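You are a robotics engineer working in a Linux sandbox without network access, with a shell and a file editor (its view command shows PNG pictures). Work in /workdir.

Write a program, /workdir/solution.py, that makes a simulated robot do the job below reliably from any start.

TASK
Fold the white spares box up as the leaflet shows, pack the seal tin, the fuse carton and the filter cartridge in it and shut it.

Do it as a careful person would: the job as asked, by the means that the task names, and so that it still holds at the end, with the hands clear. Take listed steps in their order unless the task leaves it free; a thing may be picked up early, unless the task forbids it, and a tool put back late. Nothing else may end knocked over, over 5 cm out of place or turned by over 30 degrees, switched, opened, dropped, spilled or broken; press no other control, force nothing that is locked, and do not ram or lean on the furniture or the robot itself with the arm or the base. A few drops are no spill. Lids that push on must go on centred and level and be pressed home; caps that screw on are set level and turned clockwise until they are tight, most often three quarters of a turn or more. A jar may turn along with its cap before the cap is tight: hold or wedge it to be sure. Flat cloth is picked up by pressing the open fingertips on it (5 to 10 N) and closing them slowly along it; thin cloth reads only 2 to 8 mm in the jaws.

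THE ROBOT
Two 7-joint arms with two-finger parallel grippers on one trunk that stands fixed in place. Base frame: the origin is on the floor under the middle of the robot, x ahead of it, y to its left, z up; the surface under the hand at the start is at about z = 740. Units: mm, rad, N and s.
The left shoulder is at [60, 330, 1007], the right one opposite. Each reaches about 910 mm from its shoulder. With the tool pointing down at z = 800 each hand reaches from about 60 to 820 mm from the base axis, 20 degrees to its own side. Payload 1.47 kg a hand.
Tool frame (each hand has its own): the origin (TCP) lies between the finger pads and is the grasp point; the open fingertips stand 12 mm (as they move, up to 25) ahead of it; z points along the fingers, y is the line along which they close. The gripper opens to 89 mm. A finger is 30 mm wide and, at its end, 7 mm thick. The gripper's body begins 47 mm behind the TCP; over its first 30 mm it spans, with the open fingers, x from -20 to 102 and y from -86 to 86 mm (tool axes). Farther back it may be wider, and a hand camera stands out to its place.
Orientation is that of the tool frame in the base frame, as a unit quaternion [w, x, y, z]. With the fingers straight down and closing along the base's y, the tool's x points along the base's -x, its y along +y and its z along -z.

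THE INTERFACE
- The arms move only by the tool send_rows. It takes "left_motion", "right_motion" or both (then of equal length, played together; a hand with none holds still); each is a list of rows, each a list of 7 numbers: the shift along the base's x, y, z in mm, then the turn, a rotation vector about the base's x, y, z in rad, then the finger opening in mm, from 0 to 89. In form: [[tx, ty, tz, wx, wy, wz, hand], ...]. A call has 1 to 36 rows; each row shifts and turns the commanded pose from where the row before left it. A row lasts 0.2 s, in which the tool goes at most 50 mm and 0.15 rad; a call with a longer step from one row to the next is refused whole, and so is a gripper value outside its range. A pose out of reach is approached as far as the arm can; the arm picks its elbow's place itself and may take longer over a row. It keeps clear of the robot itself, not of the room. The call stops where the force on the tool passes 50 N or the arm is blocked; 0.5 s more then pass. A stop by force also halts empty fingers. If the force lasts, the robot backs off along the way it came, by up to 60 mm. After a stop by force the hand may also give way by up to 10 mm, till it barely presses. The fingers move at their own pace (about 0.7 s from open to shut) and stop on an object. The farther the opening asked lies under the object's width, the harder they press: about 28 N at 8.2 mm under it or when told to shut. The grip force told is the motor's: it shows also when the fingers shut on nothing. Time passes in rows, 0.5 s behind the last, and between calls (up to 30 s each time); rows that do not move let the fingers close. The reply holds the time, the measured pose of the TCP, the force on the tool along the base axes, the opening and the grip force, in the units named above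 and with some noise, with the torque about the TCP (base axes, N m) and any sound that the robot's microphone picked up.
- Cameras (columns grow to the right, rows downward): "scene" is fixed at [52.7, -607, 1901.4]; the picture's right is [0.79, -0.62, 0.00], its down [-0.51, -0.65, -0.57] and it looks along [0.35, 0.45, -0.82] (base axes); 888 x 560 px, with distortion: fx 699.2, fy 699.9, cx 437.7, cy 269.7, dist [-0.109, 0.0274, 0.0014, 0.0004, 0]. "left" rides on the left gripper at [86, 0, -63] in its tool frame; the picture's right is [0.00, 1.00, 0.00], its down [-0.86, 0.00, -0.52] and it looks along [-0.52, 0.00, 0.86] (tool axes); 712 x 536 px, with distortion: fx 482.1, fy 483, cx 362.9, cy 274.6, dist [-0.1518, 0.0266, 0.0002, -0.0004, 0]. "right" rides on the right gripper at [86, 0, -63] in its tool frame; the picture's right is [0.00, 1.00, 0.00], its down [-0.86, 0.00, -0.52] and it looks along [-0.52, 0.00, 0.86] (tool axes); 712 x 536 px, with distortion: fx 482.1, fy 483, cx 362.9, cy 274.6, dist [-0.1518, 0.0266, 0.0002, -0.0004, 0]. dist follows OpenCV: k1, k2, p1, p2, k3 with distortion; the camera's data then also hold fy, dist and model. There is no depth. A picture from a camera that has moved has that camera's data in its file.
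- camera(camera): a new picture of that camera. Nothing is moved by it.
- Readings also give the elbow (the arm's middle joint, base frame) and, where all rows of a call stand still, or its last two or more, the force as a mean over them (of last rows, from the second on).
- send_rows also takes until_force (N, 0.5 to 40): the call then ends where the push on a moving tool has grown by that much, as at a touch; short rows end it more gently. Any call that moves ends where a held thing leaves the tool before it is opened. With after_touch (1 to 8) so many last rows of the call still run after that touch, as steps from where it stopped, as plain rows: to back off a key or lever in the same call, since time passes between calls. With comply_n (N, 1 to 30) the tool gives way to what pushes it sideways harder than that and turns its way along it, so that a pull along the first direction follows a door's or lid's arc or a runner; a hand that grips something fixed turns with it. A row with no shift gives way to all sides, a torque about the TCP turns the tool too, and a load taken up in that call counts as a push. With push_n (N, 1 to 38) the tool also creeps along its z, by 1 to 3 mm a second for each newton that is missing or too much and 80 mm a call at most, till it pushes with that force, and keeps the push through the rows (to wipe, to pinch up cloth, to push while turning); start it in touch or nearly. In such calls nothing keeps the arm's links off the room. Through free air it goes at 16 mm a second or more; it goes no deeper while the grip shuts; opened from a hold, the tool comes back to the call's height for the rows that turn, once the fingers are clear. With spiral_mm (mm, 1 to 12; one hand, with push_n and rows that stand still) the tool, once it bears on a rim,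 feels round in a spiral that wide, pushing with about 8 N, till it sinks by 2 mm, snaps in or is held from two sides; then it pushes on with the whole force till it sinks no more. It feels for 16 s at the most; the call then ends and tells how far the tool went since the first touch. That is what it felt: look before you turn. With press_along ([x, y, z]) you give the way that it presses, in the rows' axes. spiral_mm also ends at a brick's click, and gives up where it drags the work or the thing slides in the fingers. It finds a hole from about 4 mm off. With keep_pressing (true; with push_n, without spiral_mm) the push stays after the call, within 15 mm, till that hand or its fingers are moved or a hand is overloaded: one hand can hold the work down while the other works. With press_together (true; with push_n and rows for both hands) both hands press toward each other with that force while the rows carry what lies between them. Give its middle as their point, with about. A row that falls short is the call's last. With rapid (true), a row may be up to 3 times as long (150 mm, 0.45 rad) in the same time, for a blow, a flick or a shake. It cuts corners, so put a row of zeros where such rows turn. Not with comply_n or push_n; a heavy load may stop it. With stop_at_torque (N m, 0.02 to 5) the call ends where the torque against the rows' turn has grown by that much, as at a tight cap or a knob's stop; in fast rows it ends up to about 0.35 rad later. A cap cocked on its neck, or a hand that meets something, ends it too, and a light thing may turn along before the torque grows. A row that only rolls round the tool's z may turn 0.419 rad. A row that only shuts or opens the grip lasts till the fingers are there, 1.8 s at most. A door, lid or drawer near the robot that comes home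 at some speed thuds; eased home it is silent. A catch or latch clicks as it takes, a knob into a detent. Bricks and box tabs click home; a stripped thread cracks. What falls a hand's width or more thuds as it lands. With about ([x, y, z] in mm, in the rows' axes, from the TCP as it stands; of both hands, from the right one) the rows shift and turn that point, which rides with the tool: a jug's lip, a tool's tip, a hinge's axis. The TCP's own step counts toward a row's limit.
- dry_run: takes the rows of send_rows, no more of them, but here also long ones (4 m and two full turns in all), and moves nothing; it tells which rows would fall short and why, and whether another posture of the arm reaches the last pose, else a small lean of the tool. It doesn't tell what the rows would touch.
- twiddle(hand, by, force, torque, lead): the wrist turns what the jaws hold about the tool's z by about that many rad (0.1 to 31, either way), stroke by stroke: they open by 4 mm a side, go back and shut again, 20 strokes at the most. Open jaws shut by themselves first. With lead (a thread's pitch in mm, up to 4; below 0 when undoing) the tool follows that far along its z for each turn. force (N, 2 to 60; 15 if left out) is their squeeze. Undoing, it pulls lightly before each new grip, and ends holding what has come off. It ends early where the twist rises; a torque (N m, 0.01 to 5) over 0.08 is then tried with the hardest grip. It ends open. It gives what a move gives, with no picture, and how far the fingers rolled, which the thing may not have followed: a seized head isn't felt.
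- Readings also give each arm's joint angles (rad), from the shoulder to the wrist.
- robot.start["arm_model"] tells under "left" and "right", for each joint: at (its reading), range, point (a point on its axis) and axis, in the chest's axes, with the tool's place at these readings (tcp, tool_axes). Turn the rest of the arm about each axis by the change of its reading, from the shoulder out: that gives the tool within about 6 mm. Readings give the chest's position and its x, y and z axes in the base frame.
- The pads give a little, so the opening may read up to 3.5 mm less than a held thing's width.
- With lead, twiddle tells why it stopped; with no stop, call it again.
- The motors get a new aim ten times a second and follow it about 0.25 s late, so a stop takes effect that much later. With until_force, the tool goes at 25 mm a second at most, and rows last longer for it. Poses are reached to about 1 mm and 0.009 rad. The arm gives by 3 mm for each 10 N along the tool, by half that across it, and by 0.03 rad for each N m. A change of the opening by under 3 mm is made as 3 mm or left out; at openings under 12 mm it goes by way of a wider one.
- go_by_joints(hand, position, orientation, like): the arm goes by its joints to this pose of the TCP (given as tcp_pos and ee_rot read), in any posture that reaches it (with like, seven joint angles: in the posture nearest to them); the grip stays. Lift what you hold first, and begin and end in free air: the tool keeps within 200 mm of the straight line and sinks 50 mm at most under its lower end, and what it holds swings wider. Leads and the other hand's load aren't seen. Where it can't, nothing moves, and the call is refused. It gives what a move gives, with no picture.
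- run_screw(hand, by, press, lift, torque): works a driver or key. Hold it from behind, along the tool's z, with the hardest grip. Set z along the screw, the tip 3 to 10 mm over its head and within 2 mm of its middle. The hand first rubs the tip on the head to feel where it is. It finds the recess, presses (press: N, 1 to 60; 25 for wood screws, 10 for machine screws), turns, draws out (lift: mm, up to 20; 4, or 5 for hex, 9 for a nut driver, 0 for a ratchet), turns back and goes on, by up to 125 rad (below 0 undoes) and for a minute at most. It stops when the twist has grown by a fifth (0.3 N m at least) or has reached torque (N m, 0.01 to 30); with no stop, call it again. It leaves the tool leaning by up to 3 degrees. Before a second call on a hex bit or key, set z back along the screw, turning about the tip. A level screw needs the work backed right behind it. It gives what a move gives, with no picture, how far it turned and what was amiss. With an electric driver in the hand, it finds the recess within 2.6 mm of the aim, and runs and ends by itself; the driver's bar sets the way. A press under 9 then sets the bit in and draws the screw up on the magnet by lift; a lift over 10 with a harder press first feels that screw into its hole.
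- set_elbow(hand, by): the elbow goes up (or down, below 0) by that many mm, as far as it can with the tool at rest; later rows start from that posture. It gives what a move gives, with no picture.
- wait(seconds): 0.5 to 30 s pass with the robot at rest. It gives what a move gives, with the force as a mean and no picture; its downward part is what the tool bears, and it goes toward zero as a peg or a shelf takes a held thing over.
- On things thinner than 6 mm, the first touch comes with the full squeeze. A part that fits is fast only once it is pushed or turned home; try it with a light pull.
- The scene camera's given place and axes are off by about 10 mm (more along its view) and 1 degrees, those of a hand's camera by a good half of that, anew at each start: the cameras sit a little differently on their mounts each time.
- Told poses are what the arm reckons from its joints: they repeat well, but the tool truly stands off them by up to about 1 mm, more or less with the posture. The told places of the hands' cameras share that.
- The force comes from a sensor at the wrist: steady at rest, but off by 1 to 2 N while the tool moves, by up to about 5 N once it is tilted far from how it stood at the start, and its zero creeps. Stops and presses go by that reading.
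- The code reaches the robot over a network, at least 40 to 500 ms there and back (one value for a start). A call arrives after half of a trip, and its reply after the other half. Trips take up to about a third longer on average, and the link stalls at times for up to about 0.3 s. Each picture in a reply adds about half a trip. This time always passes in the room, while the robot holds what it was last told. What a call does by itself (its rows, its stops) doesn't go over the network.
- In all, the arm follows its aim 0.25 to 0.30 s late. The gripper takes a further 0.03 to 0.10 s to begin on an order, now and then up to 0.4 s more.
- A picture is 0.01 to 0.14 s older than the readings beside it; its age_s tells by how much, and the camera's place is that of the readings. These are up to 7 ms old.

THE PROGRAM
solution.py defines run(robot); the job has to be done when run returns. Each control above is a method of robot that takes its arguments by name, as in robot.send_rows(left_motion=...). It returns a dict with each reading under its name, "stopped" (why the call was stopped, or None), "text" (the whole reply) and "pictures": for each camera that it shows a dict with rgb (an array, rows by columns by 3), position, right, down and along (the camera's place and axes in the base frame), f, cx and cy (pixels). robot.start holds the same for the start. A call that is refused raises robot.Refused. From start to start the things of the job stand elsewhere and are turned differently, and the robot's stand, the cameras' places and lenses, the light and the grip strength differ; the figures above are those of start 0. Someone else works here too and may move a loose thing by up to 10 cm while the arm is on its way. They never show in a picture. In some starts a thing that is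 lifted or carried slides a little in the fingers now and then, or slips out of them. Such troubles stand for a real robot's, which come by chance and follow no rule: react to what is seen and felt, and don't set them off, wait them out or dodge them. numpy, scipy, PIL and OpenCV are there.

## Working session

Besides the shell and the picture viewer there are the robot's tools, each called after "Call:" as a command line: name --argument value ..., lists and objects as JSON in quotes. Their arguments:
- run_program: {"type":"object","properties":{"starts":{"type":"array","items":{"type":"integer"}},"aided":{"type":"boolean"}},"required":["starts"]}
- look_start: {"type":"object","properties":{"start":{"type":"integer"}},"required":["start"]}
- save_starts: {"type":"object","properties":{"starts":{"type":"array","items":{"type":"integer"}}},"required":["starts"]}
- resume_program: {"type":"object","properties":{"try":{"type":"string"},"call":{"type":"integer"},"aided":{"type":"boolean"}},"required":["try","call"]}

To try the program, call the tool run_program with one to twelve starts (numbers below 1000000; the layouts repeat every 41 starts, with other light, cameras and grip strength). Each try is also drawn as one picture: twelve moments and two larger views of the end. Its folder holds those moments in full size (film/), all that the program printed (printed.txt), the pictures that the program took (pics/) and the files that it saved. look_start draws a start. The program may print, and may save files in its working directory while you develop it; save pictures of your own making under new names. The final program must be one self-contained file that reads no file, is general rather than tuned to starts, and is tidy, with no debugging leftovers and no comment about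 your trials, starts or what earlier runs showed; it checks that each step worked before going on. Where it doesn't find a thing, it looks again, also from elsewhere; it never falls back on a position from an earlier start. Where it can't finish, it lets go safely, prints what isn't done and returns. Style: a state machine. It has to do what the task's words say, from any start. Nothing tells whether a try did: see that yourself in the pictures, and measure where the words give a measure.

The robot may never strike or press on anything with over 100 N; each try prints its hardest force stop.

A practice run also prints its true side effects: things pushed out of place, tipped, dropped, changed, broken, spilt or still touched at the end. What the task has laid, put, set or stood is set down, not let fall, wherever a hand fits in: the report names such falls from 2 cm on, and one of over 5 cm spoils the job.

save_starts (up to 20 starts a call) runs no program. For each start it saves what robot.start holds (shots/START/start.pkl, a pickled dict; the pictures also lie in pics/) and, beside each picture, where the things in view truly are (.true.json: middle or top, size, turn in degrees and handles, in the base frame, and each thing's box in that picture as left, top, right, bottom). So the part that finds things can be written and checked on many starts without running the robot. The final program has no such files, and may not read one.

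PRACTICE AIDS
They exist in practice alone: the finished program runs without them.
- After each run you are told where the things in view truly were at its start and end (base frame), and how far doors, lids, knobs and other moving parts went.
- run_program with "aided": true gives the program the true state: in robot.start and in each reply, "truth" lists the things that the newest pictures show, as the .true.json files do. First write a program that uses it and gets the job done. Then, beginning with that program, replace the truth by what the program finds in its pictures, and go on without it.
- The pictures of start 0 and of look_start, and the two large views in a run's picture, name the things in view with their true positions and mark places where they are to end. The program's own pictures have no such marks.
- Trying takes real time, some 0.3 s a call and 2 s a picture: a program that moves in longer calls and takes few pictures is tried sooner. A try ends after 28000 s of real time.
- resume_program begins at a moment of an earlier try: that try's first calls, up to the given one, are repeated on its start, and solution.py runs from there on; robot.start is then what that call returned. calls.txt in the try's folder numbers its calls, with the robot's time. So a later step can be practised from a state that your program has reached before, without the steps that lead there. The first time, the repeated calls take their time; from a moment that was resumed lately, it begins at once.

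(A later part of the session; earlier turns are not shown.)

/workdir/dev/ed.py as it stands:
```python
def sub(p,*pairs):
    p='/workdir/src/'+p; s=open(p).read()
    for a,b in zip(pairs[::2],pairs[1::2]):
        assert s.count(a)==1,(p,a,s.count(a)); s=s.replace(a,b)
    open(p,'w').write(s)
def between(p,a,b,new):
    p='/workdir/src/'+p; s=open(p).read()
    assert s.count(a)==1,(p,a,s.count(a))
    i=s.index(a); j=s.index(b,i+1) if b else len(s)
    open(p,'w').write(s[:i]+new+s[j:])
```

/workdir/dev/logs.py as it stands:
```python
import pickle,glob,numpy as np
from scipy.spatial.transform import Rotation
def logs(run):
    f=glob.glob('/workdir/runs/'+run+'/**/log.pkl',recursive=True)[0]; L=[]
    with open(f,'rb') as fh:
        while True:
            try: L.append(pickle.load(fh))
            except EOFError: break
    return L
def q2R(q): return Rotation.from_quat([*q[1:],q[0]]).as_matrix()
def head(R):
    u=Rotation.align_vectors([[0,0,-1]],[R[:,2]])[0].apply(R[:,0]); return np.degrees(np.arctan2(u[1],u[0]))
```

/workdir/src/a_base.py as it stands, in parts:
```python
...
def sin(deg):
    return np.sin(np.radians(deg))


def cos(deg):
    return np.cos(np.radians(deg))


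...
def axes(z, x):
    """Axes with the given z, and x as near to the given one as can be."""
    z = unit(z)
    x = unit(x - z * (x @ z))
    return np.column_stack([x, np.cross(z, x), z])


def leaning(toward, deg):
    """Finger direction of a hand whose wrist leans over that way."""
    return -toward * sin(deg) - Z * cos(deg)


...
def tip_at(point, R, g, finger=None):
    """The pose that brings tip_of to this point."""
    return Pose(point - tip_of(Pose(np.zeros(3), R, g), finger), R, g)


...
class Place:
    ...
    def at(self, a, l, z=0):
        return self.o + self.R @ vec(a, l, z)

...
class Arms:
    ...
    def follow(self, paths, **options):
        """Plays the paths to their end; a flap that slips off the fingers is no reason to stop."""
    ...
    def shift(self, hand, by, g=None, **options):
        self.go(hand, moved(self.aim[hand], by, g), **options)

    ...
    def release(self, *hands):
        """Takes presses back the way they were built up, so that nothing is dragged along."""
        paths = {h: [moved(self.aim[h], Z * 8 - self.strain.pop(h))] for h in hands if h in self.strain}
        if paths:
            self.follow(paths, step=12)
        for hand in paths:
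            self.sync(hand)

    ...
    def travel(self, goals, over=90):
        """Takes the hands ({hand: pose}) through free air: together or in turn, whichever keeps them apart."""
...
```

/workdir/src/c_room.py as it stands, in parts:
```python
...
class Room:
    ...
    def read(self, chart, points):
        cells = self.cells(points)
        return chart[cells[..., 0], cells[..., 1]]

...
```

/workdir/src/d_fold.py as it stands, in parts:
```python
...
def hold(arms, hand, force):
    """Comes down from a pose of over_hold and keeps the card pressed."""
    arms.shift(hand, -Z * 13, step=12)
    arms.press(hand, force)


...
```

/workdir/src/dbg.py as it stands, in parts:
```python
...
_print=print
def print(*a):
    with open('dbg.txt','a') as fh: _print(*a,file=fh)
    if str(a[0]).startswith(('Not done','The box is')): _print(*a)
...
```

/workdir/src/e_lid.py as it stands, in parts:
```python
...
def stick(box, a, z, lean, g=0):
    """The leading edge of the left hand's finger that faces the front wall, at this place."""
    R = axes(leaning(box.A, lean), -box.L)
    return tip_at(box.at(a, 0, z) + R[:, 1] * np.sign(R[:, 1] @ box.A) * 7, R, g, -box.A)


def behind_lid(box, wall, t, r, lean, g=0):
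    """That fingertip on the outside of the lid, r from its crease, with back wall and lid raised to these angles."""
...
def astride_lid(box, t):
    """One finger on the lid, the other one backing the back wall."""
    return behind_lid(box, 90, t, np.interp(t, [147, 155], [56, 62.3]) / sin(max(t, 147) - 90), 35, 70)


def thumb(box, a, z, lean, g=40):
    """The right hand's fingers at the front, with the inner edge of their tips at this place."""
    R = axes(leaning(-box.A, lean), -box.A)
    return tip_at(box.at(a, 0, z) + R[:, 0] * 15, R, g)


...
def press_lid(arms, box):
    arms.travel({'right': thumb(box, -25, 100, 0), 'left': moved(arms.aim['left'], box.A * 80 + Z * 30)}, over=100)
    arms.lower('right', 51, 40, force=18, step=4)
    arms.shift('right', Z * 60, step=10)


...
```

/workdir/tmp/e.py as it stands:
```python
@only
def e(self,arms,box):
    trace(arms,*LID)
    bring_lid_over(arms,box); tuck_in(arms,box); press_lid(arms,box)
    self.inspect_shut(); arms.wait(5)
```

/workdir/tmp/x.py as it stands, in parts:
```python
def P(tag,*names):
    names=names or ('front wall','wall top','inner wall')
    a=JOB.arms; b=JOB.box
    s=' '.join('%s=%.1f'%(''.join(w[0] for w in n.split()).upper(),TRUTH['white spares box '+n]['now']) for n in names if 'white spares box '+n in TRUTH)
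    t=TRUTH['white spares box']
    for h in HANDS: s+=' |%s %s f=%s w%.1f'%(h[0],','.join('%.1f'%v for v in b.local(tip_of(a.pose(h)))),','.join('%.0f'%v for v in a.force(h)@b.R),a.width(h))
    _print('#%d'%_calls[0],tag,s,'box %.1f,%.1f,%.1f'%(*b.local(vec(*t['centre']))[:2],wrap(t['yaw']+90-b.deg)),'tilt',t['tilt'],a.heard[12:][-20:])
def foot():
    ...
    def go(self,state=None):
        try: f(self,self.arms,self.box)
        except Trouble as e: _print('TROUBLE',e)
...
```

Call:
resume_program --try "052_start4" --call 355 --aided true

```text
start 4: the program ran to its end; ended at 684 s after 21 calls; force stops 0; side effects: none; picture: runs/056_start4/film.png
truly, at the start (base frame, mm): white spares box middle [507.0, 108.0, 741.0], turned -108.0 degrees; seal tin middle [595.0, -245.0, 750.0], turned -118.0 degrees; white spares box inside top [508.0, 108.0, 743.0], turned -108.0 degrees; fuse carton middle [344.0, -96.0, 750.0], turned 85.0 degrees; filter cartridge middle [460.0, -141.0, 750.0], turned -129.0 degrees; white spares box right front ear middle [385.0, 35.0, 741.0], turned to -0.0 degrees (shut 90.0, open 0.0); white spares box wall top middle [391.0, 146.0, 741.0], turned to -0.0 degrees (shut 90.0, open 0.0); white spares box front wall middle [419.0, 137.0, 741.0], turned to -0.0 degrees (shut 90.0, open 0.0); white spares box inner wall middle [364.0, 155.0, 741.0], turned to -0.0 degrees (shut 90.0, open 0.0); white spares box right side middle [473.0, 6.0, 741.0], turned to -0.0 degrees (shut 90.0, open 0.0); white spares box left front ear middle [452.0, 239.0, 741.0], turned to -0.0 degrees (shut 90.0, open 0.0); white spares box right back ear middle [561.0, -22.0, 741.0], turned to 0.0 degrees (shut 90.0,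 open 0.0); white spares box left side middle [540.0, 210.0, 741.0], turned to -0.0 degrees (shut 90.0, open 0.0); white spares box back wall middle [594.0, 80.0, 741.0], turned to -0.0 degrees (shut 90.0, open 0.0); white spares box right lid wing middle [650.0, -39.0, 741.0], turned to 0.0 degrees (shut 90.0, open 0.0); box leaflet middle [821.0, -294.0, 873.0], turned -90.0 degrees
truly, at the end (base frame, mm): white spares box middle [446.0, -103.0, 741.0], turned -2.0 degrees; seal tin middle [411.0, -113.0, 753.0], turned -19.0 degrees; white spares box inside top [446.0, -102.0, 743.0], turned -2.0 degrees; fuse carton middle [449.0, -72.0, 753.0], turned 172.0 degrees; filter cartridge middle [482.0, -118.0, 753.0], turned -43.0 degrees; white spares box lid flap middle [450.0, 25.0, 914.0], turned to 46.4 degrees (shut 90.0, open 0.0); white spares box lid middle [450.0, 17.0, 838.0], turned to 25.5 degrees (shut 90.0, open 0.0); white spares box left lid wing middle [372.0, 2.0, 846.0], turned to 88.2 degrees (shut 90.0, open 0.0); white spares box right lid wing middle [526.0, -3.0, 846.0], turned to 89.2 degrees (shut 90.0, open 0.0); white spares box back wall middle [448.0, -19.0, 760.0], turned to 46.9 degrees (shut 90.0, open 0.0); white spares box left back ear middle [394.0, -37.0, 768.0], turned to 85.6 degrees (shut 90.0, open 0.0); white spares box wall top middle [444.0, -167.0, 793.0], turned to 78.8 degrees (shut 90.0, open 0.0); white spares box right back ear middle [502.0, -40.0, 768.0], turned to 85.7 degrees (shut 90.0, open 0.0); white spares box left side middle [364.0, -101.0, 767.0], turned to 88.6 degrees (shut 90.0, open 0.0); worn seal middle [472.0, 338.0, 745.0], turned 90.0 degrees; white spares box inner wall middle [444.0, -163.0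, 769.0], turned to 100.2 degrees (shut 90.0, open 0.0)
truly, parts that move: white spares box right front ear turns from 90 (shut) to 0 (open) degrees: -0 at the start, -20.8 to 155.4 on the way, 89.6 at the end; white spares box wall top turns from 90 (shut) to 0 (open) degrees: -0 at the start, -0 to 93.6 on the way, 78.8 at the end; white spares box front wall turns from 90 (shut) to 0 (open) degrees: -0 at the start, -0.1 to 90.5 on the way, 89.5 at the end; white spares box inner wall turns from 90 (shut) to 0 (open) degrees: -0 at the start, -0 to 107.6 on the way, 100.2 at the end; white spares box right side turns from 90 (shut) to 0 (open) degrees: -0 at the start, -0 to 144.7 on the way, 88.7 at the end; white spares box left front ear turns from 90 (shut) to 0 (open) degrees: -0 at the start, -25.3 to 153 on the way, 89.6 at the end; white spares box right back ear turns from 90 (shut) to 0 (open) degrees: 0 at the start, -20.8 to 154.6 on the way, 85.7 at the end; white spares box left side turns from 90 (shut) to 0 (open) degrees: -0 at the start, -0 to 146.3 on the way, 88.6 at the end
 107.2,0.3,143.7 f=1,-1,0 w0.0 |r -80.2,-0.5,24.0 f=-1,-1,-1 w69.6 box 2.5,-1.2,-0.4 tilt 3 lick
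#4 go BW=47.0 L=7.8 LF=37.8 LLW=88.4 RLW=89.4 |l 128.1,-0.8,10.5 f=1,-0,-0 w0.0 |r -80.1,-0.5,24.0 f=-1,-0,-0 w69.6 box 1.5,-2.2,-0.4 tilt 0 lick
#5 go BW=84.3 L=4.8 LF=37.8 LLW=88.4 RLW=89.4 |l 73.2,-0.7,34.7 f=4,-0,-0 w0.0 |r -81.6,-1.0,24.0 f=-3,-0,-0 w69.6 box 1.5,-2.2,-0.4 tilt 4 lick
#6 go BW=90.5 L=4.8 LF=37.8 LLW=88.4 RLW=89.4 |l 66.8,-0.3,71.7 f=3,0,1 w72.0 |r -82.0,-0.2,22.9 f=-3,-0,-3 w69.6 box 5.5,-2.2,-0.4 tilt 28 lick
#7 go BW=90.5 L=24.2 LF=37.8 LLW=88.4 RLW=89.4 |l 43.3,-2.1,62.6 f=8,1,5 w73.6 |r -85.2,-0.5,20.6 f=-8,-1,-6 w69.6 box 2.5,-3.2,-0.4 tilt 28 lick
#8 go BW=90.5 L=23.4 LF=37.8 LLW=88.4 RLW=89.4 |l 42.7,0.3,57.6 f=8,2,-0 w70.0 |r -130.8,-2.7,107.2 f=-8,-2,-1 w40.0 box -54.5,1.2,-4.4 tilt 13 lick
#9 go BW=59.8 L=26.8 LF=46.4 LLW=88.2 RLW=89.2 |l 39.0,-0.2,58.5 f=0,-0,0 w69.6 |r -53.5,-0.6,76.2 f=0,-0,-1 w39.6 box -92.6,10.8,-0.4 tilt 0 lick
#10 tuck_in BW=57.0 L=27.0 LF=46.4 LLW=88.2 RLW=89.2 |l 38.7,-0.4,43.4 f=0,0,1 w69.6 |r -56.7,-0.1,53.9 f=0,-0,-0 w39.6 box -95.6,10.8,-0.4 tilt 0 lick
#11 go BW=56.8 L=27.0 LF=46.4 LLW=88.2 RLW=89.2 |l 38.8,-0.4,43.5 f=1,0,0 w69.6 |r -98.9,0.2,59.0 f=-0,-0,-1 w39.6 box -95.6,10.8,-1.4 tilt 0 lick
#12 go BW=56.8 L=27.0 LF=46.4 LLW=88.2 RLW=89.2 |l 54.2,-0.3,88.6 f=1,-0,0 w69.6 |r -98.6,0.1,59.0 f=0,-0,-1 w39.6 box -95.6,10.8,-1.4 tilt 0 lick
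#13 travel BW=46.9 L=25.5 LF=46.4 LLW=88.2 RLW=89.2 |l 133.9,0.1,118.7 f=0,0,0 w69.6 |r -38.6,-0.2,100.2 f=0,-0,-0 w39.6 box -95.6,10.8,-1.4 tilt 0 lick
#14 press_lid BW=46.9 L=25.5 LF=46.4 LLW=88.2 RLW=89.2 |l 133.8,0.1,118.7 f=0,0,0 w69.6 |r -39.0,-0.8,48.9 f=-0,-0,-0 w39.6 box -95.6,10.8,-1.4 tilt 0 lick
#15 go BW=46.9 L=25.5 LF=46.4 LLW=88.2 RLW=89.2 |l 133.8,0.1,118.6 f=0,0,0 w69.6 |r -39.1,-0.2,110.0 f=0,-0,-1 w39.6 box -95.6,10.8,-1.4 tilt 0 lick
#16 travel BW=46.9 L=25.5 LF=46.4 LLW=88.2 RLW=89.2 |l 148.8,34.9,208.5 f=0,0,0 w88.8 |r -37.7,34.8,291.3 f=0,-0,-0 w88.8 box -95.6,10.8,-1.4 tilt 0 lick
#17 inspect_s BW=46.9 L=25.5 LF=46.4 LLW=88.2 RLW=89.2 |l 148.0,35.0,208.7 f=0,-0,1 w88.8 |r -37.9,34.5,291.6 f=-0,-0,-1 w88.8 box -95.6,10.8,-1.4 tilt 0 lick
#18 inspect_s BW=46.9 L=25.5 LF=46.4 LLW=88.2 RLW=89.2 |l 148.1,34.9,208.7 f=0,0,1 w88.8 |r -37.4,34.8,291.3 f=1,0,-1 w88.8 box -95.6,10.8,-1.4 tilt 0 lick
#21 go BW=46.9 L=25.5 LF=46.4 LLW=88.2 RLW=89.2 |l 148.0,35.0,208.7 f=-0,-0,1 w88.8 |r -37.4,34.8,291.4 f=1,-0,-1 w88.8 box -95.6,10.8,-1.4 tilt 0 lick
```

```bash
cd /workdir && for r in 051_start2 051_start4; do echo == $r; python dev/log.py $r 200 420 | grep -E "raise_lid|close_lid|tuck|hold\.|bring|press_lid" | cut -c1-210 | sed 's/tin@.*//; s/cart@.*//' | tail -n +5 | head -34; done; grep -A14 "^def bring_lid_over" runs/051_start2/solution.py
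```

```text
== 051_start2
274 t503 hold.press |r 136,-2,10 f=-6,5,24 w58.1   | @457,21,89 
275 t504 hold.press |r 136,-1,10 f=-1,3,24 w57.5   | 
276 t506 hold.press |r 136,-0,10 f=1,2,24 w57.5   | 
286 t528 crease_tuck.lift_flap |l 262,1,6 f=0,0,0 w45.2   | 
288 t532 crease_tuck.lift_flap |l 258,-0,3 f=12,1,2 w47.9   | 
291 t538 crease_tuck.fold_over |l 264,0,8 f=0,1,-0 w45.2   | LF=18
292 t541 crease_tuck.fold_over |l 218,-0,37 f=3,1,2 w37.7   | LF=98
293 t543 crease.crease_tuck |l 248,-0,76 f=0,0,0 w45.6   | LF=50
301 t556 raise_lid.travel |l 213,76,62 f=0,1,-0 w29.9 |r -62,-55,70 f=1,0,0 w31.6   | 
302 t558 raise_lid.pinch_front |r -63,-55,31 f=1,0,0 w31.6   | 
303 t560 raise_lid.pinch_front |r -63,-55,31 f=1,-0,0 w9.5   | IW=88 LF=49 RBE=80 @458,22,90 
304 t562 raise_lid.swing_lid |l 174,75,23 f=0,0,0 w29.9   | @458,23,90 
305 t563 raise_lid.swing_lid |l 175,76,23 f=2,2,0 w2.7   | LLW=90 @459,22,89 
306 t568 raise_lid.swing_lid |l 153,75,69 f=2,3,0 w3.1   | BW=24 IW=94 LBE=82 lid=5 RS=89 WT=86 TILT1 
307 t570 raise_lid.swing_lid |l 153,75,69 f=0,0,0 w29.9   | BW=19 LBE=80 LLW=89 lid=6 @457,23,90 
308 t571 raise_lid.swing_lid |l 171,74,127 f=0,0,-0 w29.9   | LS=89 RBE=81 
311 t578 bring_lid_over.travel |l 273,-1,65 f=1,0,-0 w0.0 |r -52,1,88 f=1,1,0 w40.5   | 
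312 t579 hold.shift |r -53,0,75 f=1,1,1 w40.5   | 
313 t581 hold.press |r -51,-2,63 f=-0,3,18 w41.5   | IW=93 @459,23,90 
314 t583 hold.press |r -51,-2,63 f=1,2,21 w41.5   | 
315 t588 close_lid.bring_lid_over |l 54,0,160 f=1,-0,1 w0.0   | lid=76 LF=51 @460,24,90 TILT1 
316 t591 close_lid.bring_lid_over |l 57,-1,85 f=3,0,3 w75.5   | FW=89 LBE=95 lid=98 LF=66 RBE=95 
317 t592 bring_lid_over.release |r -53,0,71 f=1,-0,0 w39.1 STOP  | LBE=92 RBE=92 @459,22,90 
318 t593 bring_lid_over.release |r -52,-4,83 f=1,1,0 w39.1   | LBE=90 RBE=90 
319 t595 close_lid.bring_lid_over |r -129,0,112 f=1,0,0 w38.8   | BW=4 LBE=87 lid=97 LF=67 RBE=87 RLW=89 @460,21,90 
320 t597 tuck_lid.tuck_in |l 39,-4,77 f=-1,5,26 w79.9   | LBE=126 LLW=99 lid=108 LF=58 RBE=124 RLW=100 @463,15,90 
321 t601 tuck_lid.tuck_in |r -54,0,76 f=0,0,0 w39.1   | LLW=100 LF=56 RBE=125 
322 t603 tuck_lid.tuck_in |l 34,-5,73 f=-8,8,42 w84.3 |r -56,1,57 f=1,3,10 w40.1   | FW=90 LBE=132 LLW=104 lid=112 LF=46 RBE=132 RLW=104
323 t606 tuck_lid.tuck_in |r -98,-0,58 f=0,-0,0 w39.1   | FW=89 
324 t608 tuck_in.shift |l 57,-1,94 f=1,1,1 w79.9   | BW=7 LLW=89 lid=72 LF=74 RBE=81 RLW=90 @461,-30,90 
325 t610 press_lid.travel |l 99,-1,112 f=1,1,0 w68.7 |r -65,-0,99 f=1,0,0 w39.1 STOP  | lid=62 LF=45
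326 t612 press_lid.travel |l 134,-0,119 f=0,0,0 w68.7 |r -40,-0,100 f=1,-0,0 w39.1   | LBE=80 lid=52
327 t615 press_lid.touch |r -41,0,52 f=1,0,0 w38.8   | 
328 t617 press_lid.shift |r -40,1,113 f=1,1,-0 w39.1   | 
== 051_start4
def bring_lid_over(arms, box):
    """Pushes the lid up and over from behind, until its wings have entered the tray."""
    arms.travel({'right': thumb(box, -63.5, 78, 40, -1), 'left': stick(box, 268, 70, 45)}, over=170)
    hold(arms, 'right', 20)
    rise = [(24, 102), (35, 100), (45, 102), (60, 106), (75, 110), (90, 112), (100, 112)]
    arms.go('left', stick(box, 240, 48, 45), *(behind_lid(box, *p) for p in rise), step=15)
    arms.go('left', *(behind_lid(box, *p) for p in [(102, 90, 25), (104, 70, 50), (106, 65, 70)]),
            astride_lid(box, 120), astride_lid(box, 132), step=12)
    arms.release('right')
    arms.go('right', thumb(box, -110, 85, 30), thumb(box, -115, 115, 12), step=20)


def tuck_in(arms, box):
    """Bends the tuck back and lowers the lid, until the tuck's edge is behind the front wall."""
    arms.go('left', *(astride_lid(box, t) for t in (140, 148, 155)), step=8)
```

```bash
cd /workdir && python - <<'E'
exec(open('/workdir/dev/ed.py').read())
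between('e_lid.py','def thumb(box','def press_lid(arms','''def thumb(box, a, z, lean):
    """The right hand's fingers at the front, with the inner edge of their tips at this place."""
    R = axes(leaning(-box.A, lean), -box.A)
    return tip_at(box.at(a, 0, z) + R[:, 0] * 15, R, 40)


def bring_lid_over(arms, box):
    """Pushes the lid up, gets under the back wall and stands it up, then tips the lid over the tray."""
    arms.travel({'right': thumb(box, -58, 78, 25), 'left': stick(box, 268, 70, 45)}, over=190)
    hold(arms, 'right', 22)
    rise = [(20, 24, 102), (25, 35, 100), (30, 45, 102), (38, 60, 104), (46, 75, 105), (53, 88, 106)]
    arms.go('left', stick(box, 240, 48, 45), *(behind_lid(box, *p, 45) for p in rise), step=15)
    arms.go('left', *(stick(box, a, z, 48) for a, z in [(120, 115), (126, 60), (124, 16)]), step=15)
    arms.go('left', *(stick(box, 68 + 40 * cos(t), 40 * sin(t), 48) for t in (24, 35, 50, 65, 80, 91)), step=7)
    tip = [(90, 2, 45, 0), (94, 20, 42, 0), (102, 40, 38, 15), (117, 52, 35, 45), (132, 60, 35, 70)]
    arms.go('left', *(behind_lid(box, 90, *p) for p in tip), step=8)
    arms.go('left', astride_lid(box, 138), astride_lid(box, 144), step=8)


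def tuck_in(arms, box):
    """Bends the tuck back and lowers the lid, until the tuck's edge is behind the front wall."""
    arms.release('right')
    arms.go('right', thumb(box, -100, 80, 22), thumb(box, -108, 115, 12), step=20)
    arms.go('left', astride_lid(box, 150), astride_lid(box, 155), step=8)
    bend = [(-76, 115), (-66.5, 95), (-62, 88), (-55, 83), (-47, 80), (-40, 79)]
    arms.go('right', *(thumb(box, *p, 12) for p in bend), step=8)
    arms.follow({'left': [astride_lid(box, t) for t in (159, 163, 167)],
                 'right': [thumb(box, *p, 12) for p in [(-41, 71), (-42, 63), (-43, 57)]]}, step=4)
    arms.go('right', thumb(box, -62, 60, 12), thumb(box, -85, 62, 12), step=10)
    arms.shift('left', Z * 45 + box.A * 15, step=10)


''')
E
sed -i "s/,a.heard\[12:\]\[-20:\])/,a.read.get('heard','')); a.read.pop('heard',0)/" tmp/x.py
python - <<'E'
s=open('/workdir/tmp/x.py').read()
s=s.replace("_print('#%d'","print('#%d'")
open('/workdir/tmp/x.py','w').write(s)
E
X="tmp/x.py tmp/e.py" python dev/res.py 052_start4 355 close_lid
```

```text
(no output)
```

```bash
cd /workdir && wc -l src/*.py && cat src/e_lid.py && cat tmp/e.py tmp/x.py
```

```text
  320 src/a_base.py
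  251 src/b_see.py
  125 src/c_room.py
  217 src/d_fold.py
   50 src/dbg.py
  159 src/e_lid.py
  448 src/f_job.py
 1570 total


# ---------------------------------------------------------------- the lid
# The tray stands with its lid to the robot's left. The right hand holds it, the left one works the lid.

def wing(box, side):
    return Flap(box.at(191, side * 75), box.L * side, 43.5, box.A)


def tuck(box):
    return Flap(box.at(237, 0), box.A, 42, -box.L)


def over_lid(box):
    """Where the right hand holds while the wings and the tuck are creased."""
    return over_hold(box.at(135, 0), -box.A, 30, -box.A, 56)


def crease_tuck(arms, box):
    """Creases the tuck only so far that it clears the table and still glides into the box."""
    lift_flap(arms, 'left', tuck(box))
    fold_over(arms, 'left', tuck(box), 100)
    arms.go('left', tuck(box).pad(30, 45, 15, 45), tuck(box).pad(32, 70, 15, 45), step=14)


def on_front_wall(box, z, g, l=0):
    return tip_at(box.at(-62.5, l, z), axes(-Z, -box.L), g)


def pinch_front(arms, box, l=0):
    arms.go('right', on_front_wall(box, 31, 32, l=l), step=12)
    arms.go('right', on_front_wall(box, 31, 0, l=l), rest=3)
    if not 6 < arms.width('right') < 14:
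        raise Trouble('the front wall is not between the fingers')


def unpinch(arms):
    arms.shift('right', 0 * Z, 32, rest=1)
    arms.shift('right', Z * 40, step=20)


def on_wing(box, t, g, back=0):
    """The hand round the near wing, when lid and back wall have swung up together by t degrees."""
    swing = turn(-box.L, t)
    R = swing @ axes(leaning(box.A, 45), box.A)
    point = box.at(66.5, 0, MID) + swing @ (box.A * 108 + box.L * 75 + Z * 21)
    return tip_at(point - R[:, 2] * back, R, 3)._replace(g=g)


def swing_lid(arms, box):
    """Creases the foot of the back wall, so that the lid comes to rest off the table."""
    arms.go('left', on_wing(box, 0, 30), step=12)
    arms.go('left', on_wing(box, 0, 0), rest=3)
    if not 1.5 < arms.width('left') < 6:
        raise Trouble('the wing is not between the fingers')
    arms.go('left', *(on_wing(box, t, 0) for t in (10, 20, 30, 40, 50, 58, 64, 55, 45, 35, 27)), step=12, swing=0.1)
    arms.go('left', on_wing(box, 27, 30), rest=1)
    arms.go('left', on_wing(box, 27, 30, 60), step=15)


def stick(box, a, z, lean, g=0):
    """The leading edge of the left hand's finger that faces the front wall, at this place."""
    R = axes(leaning(box.A, lean), -box.L)
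    return tip_at(box.at(a, 0, z) + R[:, 1] * np.sign(R[:, 1] @ box.A) * 7, R, g, -box.A)


def behind_lid(box, wall, t, r, lean, g=0):
    """That fingertip on the outside of the lid, r from its crease, with back wall and lid raised to these angles."""
    a = 66.5 + 51 * cos(wall) + r * cos(t) + MID * sin(t)
    z = MID + 51 * sin(wall) + r * sin(t) - MID * cos(t)
    if t + lean < 90:
        under = 119.5 - r
        a, z = a + under * (cos(t) - sin(lean)), z + under * (sin(t) - cos(lean))
    return stick(box, a, z, lean, g)


def astride_lid(box, t):
    """One finger on the lid, the other one backing the back wall."""
    return behind_lid(box, 90, t, np.interp(t, [147, 155], [56, 62.3]) / sin(max(t, 147) - 90), 35, 70)


def thumb(box, a, z, lean):
    """The right hand's fingers at the front, with the inner edge of their tips at this place."""
    R = axes(leaning(-box.A, lean), -box.A)
    return tip_at(box.at(a, 0, z) + R[:, 0] * 15, R, 40)


def bring_lid_over(arms, box):
    """Pushes the lid up, gets under the back wall and stands it up, then tips the lid over the tray."""
    arms.travel({'right': thumb(box, -58, 78, 25), 'left': stick(box, 268, 70, 45)}, over=190)
    hold(arms, 'right', 22)
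    rise = [(20, 24, 102), (25, 35, 100), (30, 45, 102), (38, 60, 104), (46, 75, 105), (53, 88, 106)]
    arms.go('left', stick(box, 240, 48, 45), *(behind_lid(box, *p, 45) for p in rise), step=15)
    arms.go('left', *(stick(box, a, z, 48) for a, z in [(120, 115), (126, 60), (124, 16)]), step=15)
    arms.go('left', *(stick(box, 68 + 40 * cos(t), 40 * sin(t), 48) for t in (24, 35, 50, 65, 80, 91)), step=7)
    tip = [(90, 2, 45, 0), (94, 20, 42, 0), (102, 40, 38, 15), (117, 52, 35, 45), (132, 60, 35, 70)]
    arms.go('left', *(behind_lid(box, 90, *p) for p in tip), step=8)
    arms.go('left', astride_lid(box, 138), astride_lid(box, 144), step=8)


def tuck_in(arms, box):
    """Bends the tuck back and lowers the lid, until the tuck's edge is behind the front wall."""
    arms.release('right')
    arms.go('right', thumb(box, -100, 80, 22), thumb(box, -108, 115, 12), step=20)
    arms.go('left', astride_lid(box, 150), astride_lid(box, 155), step=8)
    bend = [(-76, 115), (-66.5, 95), (-62, 88), (-55, 83), (-47, 80), (-40, 79)]
    arms.go('right', *(thumb(box, *p, 12) for p in bend), step=8)
    arms.follow({'left': [astride_lid(box, t) for t in (159, 163, 167)],
                 'right': [thumb(box, *p, 12) for p in [(-41, 71), (-42, 63), (-43, 57)]]}, step=4)
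    arms.go('right', thumb(box, -62, 60, 12), thumb(box, -85, 62, 12), step=10)
    arms.shift('left', Z * 45 + box.A * 15, step=10)


def press_lid(arms, box):
    arms.travel({'right': thumb(box, -25, 100, 0), 'left': moved(arms.aim['left'], box.A * 80 + Z * 30)}, over=100)
    arms.lower('right', 51, 40, force=18, step=4)
    arms.shift('right', Z * 60, step=10)


def shut_poses(box):
    """The poses in shutting that take the longest reach."""
    yield 'right', over_lid(box)
    yield 'right', on_front_wall(box, 70, 32, l=-55)
    yield 'right', thumb(box, -25, 100, 0)
    yield 'left', wing(box, -1).above()
    yield 'left', astride_lid(box, 167)


# ---------------------------------------------------------------- carrying and dragging

def over_spare(point, heading, width, z, g=None):
    """The hand upright, so that its tips stand z over the point once they have shut to this width."""
    return tip_at(point + Z * z, axes(-Z, turn(Z, heading) @ X), width)._replace(g=width - 9 if g is None else g)


def finger_room(name, place, heading, others):
    """How far the open fingers round a spare stay from the points of other things."""
    inner = SPARES[name].width / 2 + 6
    fingers = np.vstack([patch(-15, 15, side * inner, side * (inner + 11), pitch=5) for side in (1, -1)])
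    return gap(Place(*place.o[:2], heading).world(fingers), others)


def on_blank(hand, place, middle, z):
    """Shut fingers over the blank at `place`, set so that they stand well when it is at `middle`."""
    point = middle.o + Y * 108 * OUTWARD[hand]
    reach = (point - SHOULDER[hand]) * (1, 1, 0)
    R = axes(leaning(-unit(reach), np.interp(np.linalg.norm(reach), [540, 700], [0, 20])), reach)
    return tip_at(place.world(middle.local(point)) + Z * z, place.R @ middle.R.T @ R, 0)


def slide_blank(arms, way):
    """Presses both hands on the blank and leads it through these places."""
    middle = Place(*np.mean([numbers(way[0]), numbers(way[-1])], axis=0))
    for hand in HANDS:
        hold(arms, hand, 10)
    offset = {h: arms.aim[h].p - on_blank(h, way[0], middle, 0).p for h in HANDS}
    arms.follow({h: [moved(on_blank(h, place, middle, 0), offset[h]) for place in way[1:]] for h in HANDS},
                step=14, swing=0.08)
    arms.release(*HANDS)
@only
def e(self,arms,box):
    trace(arms,*LID)
    bring_lid_over(arms,box); tuck_in(arms,box); press_lid(arms,box)
    self.inspect_shut(); arms.wait(5)
def P(tag,*names):
    names=names or ('front wall','wall top','inner wall')
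    a=JOB.arms; b=JOB.box
    s=' '.join('%s=%.1f'%(''.join(w[0] for w in n.split()).upper(),TRUTH['white spares box '+n]['now']) for n in names if 'white spares box '+n in TRUTH)
    t=TRUTH['white spares box']
    for h in HANDS: s+=' |%s %s f=%s w%.1f'%(h[0],','.join('%.1f'%v for v in b.local(tip_of(a.pose(h)))),','.join('%.0f'%v for v in a.force(h)@b.R),a.width(h))
    print('#%d'%_calls[0],tag,s,'box %.1f,%.1f,%.1f'%(*b.local(vec(*t['centre']))[:2],wrap(t['yaw']+90-b.deg)),'tilt',t['tilt'],a.read.get('heard','')); a.read.pop('heard',0)
def foot():
    F,W,I=(TRUTH['white spares box '+p]['now'] for p in('front wall','wall top','inner wall'))
    return 'foot %.2f %.2f'%(-66.5-51.5*cos(F)+7*sin(F+W-90)+52*sin(270-F-W-I),1.5+51.5*sin(F)+7*cos(F+W-90)-52*cos(270-F-W-I))
def only(f):
    def go(self,state=None):
        try: f(self,self.arms,self.box)
        except Trouble as e: _print('TROUBLE',e)
    Job.run=go
def trace(arms,*names,extra=lambda:''):
    note=arms.note
    def n2(r):
        r=note(r); P(traceback.extract_stack()[-4].name[:9]+extra(),*names); return r
    arms.note=n2
LID=('back wall','lid','lid flap','left lid wing','right lid wing')
```

Call:
resume_program --try "052_start4" --call 355 --aided true

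```text
start 4: the program ran to its end; ended at 691 s after 27 calls; force stops 0; side effects: none; picture: runs/057_start4/film.png
truly, at the start (base frame, mm): white spares box middle [507.0, 108.0, 741.0], turned -108.0 degrees; seal tin middle [595.0, -245.0, 750.0], turned -118.0 degrees; white spares box inside top [508.0, 108.0, 743.0], turned -108.0 degrees; fuse carton middle [344.0, -96.0, 750.0], turned 85.0 degrees; filter cartridge middle [460.0, -141.0, 750.0], turned -129.0 degrees; white spares box right front ear middle [385.0, 35.0, 741.0], turned to -0.0 degrees (shut 90.0, open 0.0); white spares box wall top middle [391.0, 146.0, 741.0], turned to -0.0 degrees (shut 90.0, open 0.0); white spares box front wall middle [419.0, 137.0, 741.0], turned to -0.0 degrees (shut 90.0, open 0.0); white spares box inner wall middle [364.0, 155.0, 741.0], turned to -0.0 degrees (shut 90.0, open 0.0); white spares box right side middle [473.0, 6.0, 741.0], turned to -0.0 degrees (shut 90.0, open 0.0); white spares box left front ear middle [452.0, 239.0, 741.0], turned to -0.0 degrees (shut 90.0, open 0.0); white spares box right back ear middle [561.0, -22.0, 741.0], turned to 0.0 degrees (shut 90.0, open 0.0); white spares box left side middle [540.0, 210.0, 741.0], turned to -0.0 degrees (shut 90.0, open 0.0); white spares box back wall middle [594.0, 80.0, 741.0], turned to -0.0 degrees (shut 90.0, open 0.0); white spares box right lid wing middle [650.0, -39.0, 741.0], turned to 0.0 degrees (shut 90.0, open 0.0); box leaflet middle [821.0, -294.0, 873.0], turned -90.0 degrees
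truly, at the end (base frame, mm): white spares box middle [458.0, -106.0, 741.0], turned -1.0 degrees; seal tin middle [425.0, -116.0, 753.0], turned -19.0 degrees; white spares box inside top [458.0, -104.0, 743.0], turned -1.0 degrees; fuse carton middle [459.0, -71.0, 753.0], turned 178.0 degrees; filter cartridge middle [494.0, -120.0, 753.0], turned -41.0 degrees; white spares box lid flap middle [461.0, 49.0, 905.0], turned to 48.9 degrees (shut 90.0, open 0.0); white spares box lid middle [461.0, 27.0, 831.0], turned to 16.4 degrees (shut 90.0, open 0.0); white spares box left lid wing middle [383.0, 13.0, 843.0], turned to 88.4 degrees (shut 90.0, open 0.0); white spares box right lid wing middle [538.0, 10.0, 843.0], turned to 89.4 degrees (shut 90.0, open 0.0); white spares box back wall middle [460.0, -21.0, 760.0], turned to 44.6 degrees (shut 90.0, open 0.0); white spares box left back ear middle [406.0, -40.0, 768.0], turned to 85.4 degrees (shut 90.0, open 0.0); white spares box wall top middle [457.0, -170.0, 793.0], turned to 79.3 degrees (shut 90.0, open 0.0); white spares box right back ear middle [513.0, -42.0, 768.0], turned to 85.4 degrees (shut 90.0, open 0.0); white spares box left side middle [376.0, -105.0, 767.0], turned to 88.7 degrees (shut 90.0, open 0.0); worn seal middle [472.0, 338.0, 745.0], turned 90.0 degrees; white spares box left front ear middle [404.0, -169.0, 768.0], turned to 89.6 degrees (shut 90.0, open 0.0)
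truly, parts that move: white spares box right front ear turns from 90 (shut) to 0 (open) degrees: -0 at the start, -0 to 90.7 on the way, 89.6 at the end; white spares box wall top turns from 90 (shut) to 0 (open) degrees: -0 at the start, -0 to 79.3 on the way, 79.3 at the end; white spares box front wall turns from 90 (shut) to 0 (open) degrees: -0 at the start, -0 to 90.5 on the way, 89.5 at the end; white spares box inner wall turns from 90 (shut) to 0 (open) degrees: -0 at the start, -0 to 100.3 on the way, 99.8 at the end; white spares box right side turns from 90 (shut) to 0 (open) degrees: -0 at the start, -0 to 89.5 on the way, 88.7 at the end; white spares box left front ear turns from 90 (shut) to 0 (open) degrees: -0 at the start, -0 to 90.8 on the way, 89.6 at the end; white spares box right back ear turns from 90 (shut) to 0 (open) degrees: 0 at the start, 0 to 90.1 on the way, 85.4 at the end; white spares box left side turns from 90 (shut) to 0 (open) degrees: -0 at the start, -0 to 88.8 on the way, 88.7 at the end
```

```bash
cd /workdir && cut -c1-200 runs/057_start4/dbg.txt | head -60; cat runs/057_start4/printed.txt | head
```

```text
#1 travel L=2.4 LF=49.2 LLW=88.4 RLW=89.4 |l 273.3,-0.8,65.9 f=0,-0,0 w0.0 |r -71.0,-1.0,72.6 f=-0,-0,-0 w40.4 box 0.5,-1.2,0.6 tilt 0 
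#2 go L=2.4 LF=49.2 LLW=88.4 RLW=89.4 |l 273.1,-0.3,65.0 f=0,-0,0 w0.0 |r -71.2,-0.6,59.2 f=-0,-0,-0 w40.4 box 0.5,-1.2,0.6 tilt 0 
#3 bring_lid L=2.5 LF=49.2 LLW=88.4 RLW=89.4 |l 273.2,0.0,65.2 f=0,-0,1 w0.0 |r -69.6,-2.3,51.1 f=-1,5,20 w41.5 box 0.5,-1.2,0.6 tilt 0 
#4 bring_lid L=2.5 LF=49.2 LLW=88.4 RLW=89.4 |l 273.1,-0.1,65.2 f=0,-0,1 w0.0 |r -69.5,-1.6,51.1 f=-2,2,21 w41.5 box 0.5,-1.2,0.6 tilt 0 
#5 bring_lid L=2.5 LF=49.2 LLW=88.4 RLW=89.4 |l 273.1,-0.1,65.1 f=0,-0,1 w0.0 |r -70.4,-1.3,51.2 f=0,-0,21 w42.0 box 0.5,-1.2,0.6 tilt 0 
#6 go L=14.0 LF=49.3 LLW=88.4 RLW=89.4 |l 106.6,0.6,142.8 f=1,-1,0 w0.0 |r -71.4,-1.2,50.7 f=-2,1,21 w42.0 box 0.5,-2.2,0.6 tilt 1 
#7 go BW=46.5 L=8.1 LF=49.3 LLW=88.4 RLW=89.4 |l 128.1,0.7,9.7 f=1,-0,0 w0.0 |r -71.0,-1.1,50.5 f=-2,1,21 w42.0 box 0.5,-2.2,0.6 tilt 0 
#8 go BW=87.6 L=5.3 LF=49.3 LLW=88.4 RLW=89.4 |l 72.5,0.3,33.9 f=3,-1,-0 w0.0 |r -71.7,-1.1,50.3 f=-3,1,21 w42.0 box 0.5,-2.2,0.6 tilt 1 
#9 go BW=90.5 L=29.6 LF=49.3 LLW=88.4 RLW=89.4 |l 62.2,-0.4,73.9 f=3,0,1 w71.2 |r -72.5,-1.4,50.1 f=-4,2,22 w42.0 box 0.5,-2.2,0.6 tilt 2 
#10 go BW=90.5 L=39.9 LF=49.0 LLW=88.4 RLW=89.4 |l 48.4,-0.3,69.4 f=3,-1,1 w72.0 |r -71.6,-1.5,50.2 f=-3,1,22 w42.0 box 0.5,-2.2,0.6 tilt 1 
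#11 release BW=90.5 L=34.7 LF=48.9 LLW=88.4 RLW=89.4 |l 47.0,-0.1,68.8 f=1,0,2 w71.5 |r -71.4,0.4,58.0 f=0,-0,-0 w39.6 box -12.5,-2.3,0.6 tilt 0 
#12 release BW=69.4 L=21.0 LF=48.9 LLW=88.4 RLW=89.4 |l 46.8,0.1,68.1 f=0,0,0 w70.0 |r -68.3,-6.0,73.1 f=-0,-0,-1 w39.6 box -74.5,-2.0,-0.4 tilt 0 
#13 go BW=63.8 L=20.3 LF=48.9 LLW=88.4 RLW=89.4 |l 46.8,-0.1,68.3 f=1,-0,0 w70.0 |r -123.1,0.7,111.1 f=0,-0,-1 w39.6 box -85.5,-2.1,-0.4 tilt 0 
#14 go BW=60.7 L=19.8 LF=48.9 LLW=88.4 RLW=89.4 |l 38.1,-0.3,58.0 f=0,0,0 w70.0 |r -122.9,0.4,111.0 f=0,-0,-0 w39.6 box -98.5,-1.2,-0.4 tilt 0 
#15 go BW=60.4 L=19.6 LF=48.9 LLW=88.4 RLW=89.4 |l 38.6,-0.4,58.0 f=0,0,0 w70.3 |r -54.1,0.1,75.8 f=0,-0,-1 w39.6 box -98.5,-1.2,-0.4 tilt 0 
#16 tuck_in BW=59.7 L=19.6 LF=48.9 LLW=88.4 RLW=89.4 |l 38.1,0.0,44.2 f=1,-0,0 w70.3 |r -57.8,0.3,53.4 f=0,-0,-0 w39.6 box -98.5,-1.2,-0.4 tilt 0 
#17 go BW=59.7 L=19.6 LF=48.9 LLW=88.4 RLW=89.4 |l 38.1,0.2,44.2 f=0,0,0 w70.3 |r -99.7,0.2,58.7 f=0,0,-1 w39.6 box -98.5,-1.2,-0.4 tilt 0 
#18 go BW=59.7 L=18.9 LF=48.9 LLW=88.4 RLW=89.4 |l 53.3,-0.4,88.6 f=1,0,0 w70.3 |r -99.4,0.1,58.7 f=-0,-0,-1 w39.6 box -98.5,-1.2,-0.4 tilt 0 
#19 travel BW=44.6 L=16.4 LF=48.9 LLW=88.4 RLW=89.4 |l 132.7,0.3,118.6 f=0,-0,0 w70.3 |r -39.8,0.5,99.3 f=0,0,-0 w39.6 box -98.5,-1.2,-0.4 tilt 0 
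#20 press_lid BW=44.6 L=16.4 LF=48.9 LLW=88.4 RLW=89.4 |l 132.6,0.2,118.6 f=0,-0,0 w70.3 |r -40.3,-0.1,48.2 f=0,-0,-0 w39.6 box -98.5,-1.2,-0.4 tilt 0 
#21 go BW=44.6 L=16.4 LF=48.9 LLW=88.4 RLW=89.4 |l 132.6,0.2,118.6 f=0,-0,0 w70.3 |r -39.8,-0.3,108.3 f=0,-0,-1 w39.6 box -98.5,-1.2,-0.4 tilt 0 
#22 travel BW=44.6 L=16.4 LF=48.9 LLW=88.4 RLW=89.4 |l 148.1,34.0,209.0 f=0,-0,0 w87.1 |r -37.3,34.2,292.0 f=0,-0,-1 w88.8 box -98.5,-1.2,-0.4 tilt 0 
#23 inspect_s BW=44.6 L=16.4 LF=48.9 LLW=88.4 RLW=89.4 |l 147.3,34.7,208.3 f=0,-0,0 w87.1 |r -37.3,34.2,292.0 f=1,-0,-1 w88.8 box -98.5,-1.2,-0.4 tilt 0 
#24 inspect_s BW=44.6 L=16.4 LF=48.9 LLW=88.4 RLW=89.4 |l 147.6,34.4,208.5 f=0,-0,0 w87.1 |r -37.2,34.6,291.4 f=0,-0,-0 w88.8 box -98.5,-1.2,-0.4 tilt 0 
front 0.0 0.0 0.21621621621621623
inspect_shut #26 t685 err -0,98,0.4 BW=45 FW=90 IW=100 LBE=85 LFE=90 LLW=88 LS=89 lid=16 LF=49 RBE=85 RFE=90 RLW=89 RS=89 WT=79 @458,-106,89
#27 go BW=44.6 L=16.4 LF=48.9 LLW=88.4 RLW=89.4 |l 147.6,34.4,208.5 f=0,-0,0 w87.1 |r -37.1,34.6,291.3 f=0,-0,-0 w88.8 box -98.5,-1.2,-0.4 tilt 0 
```

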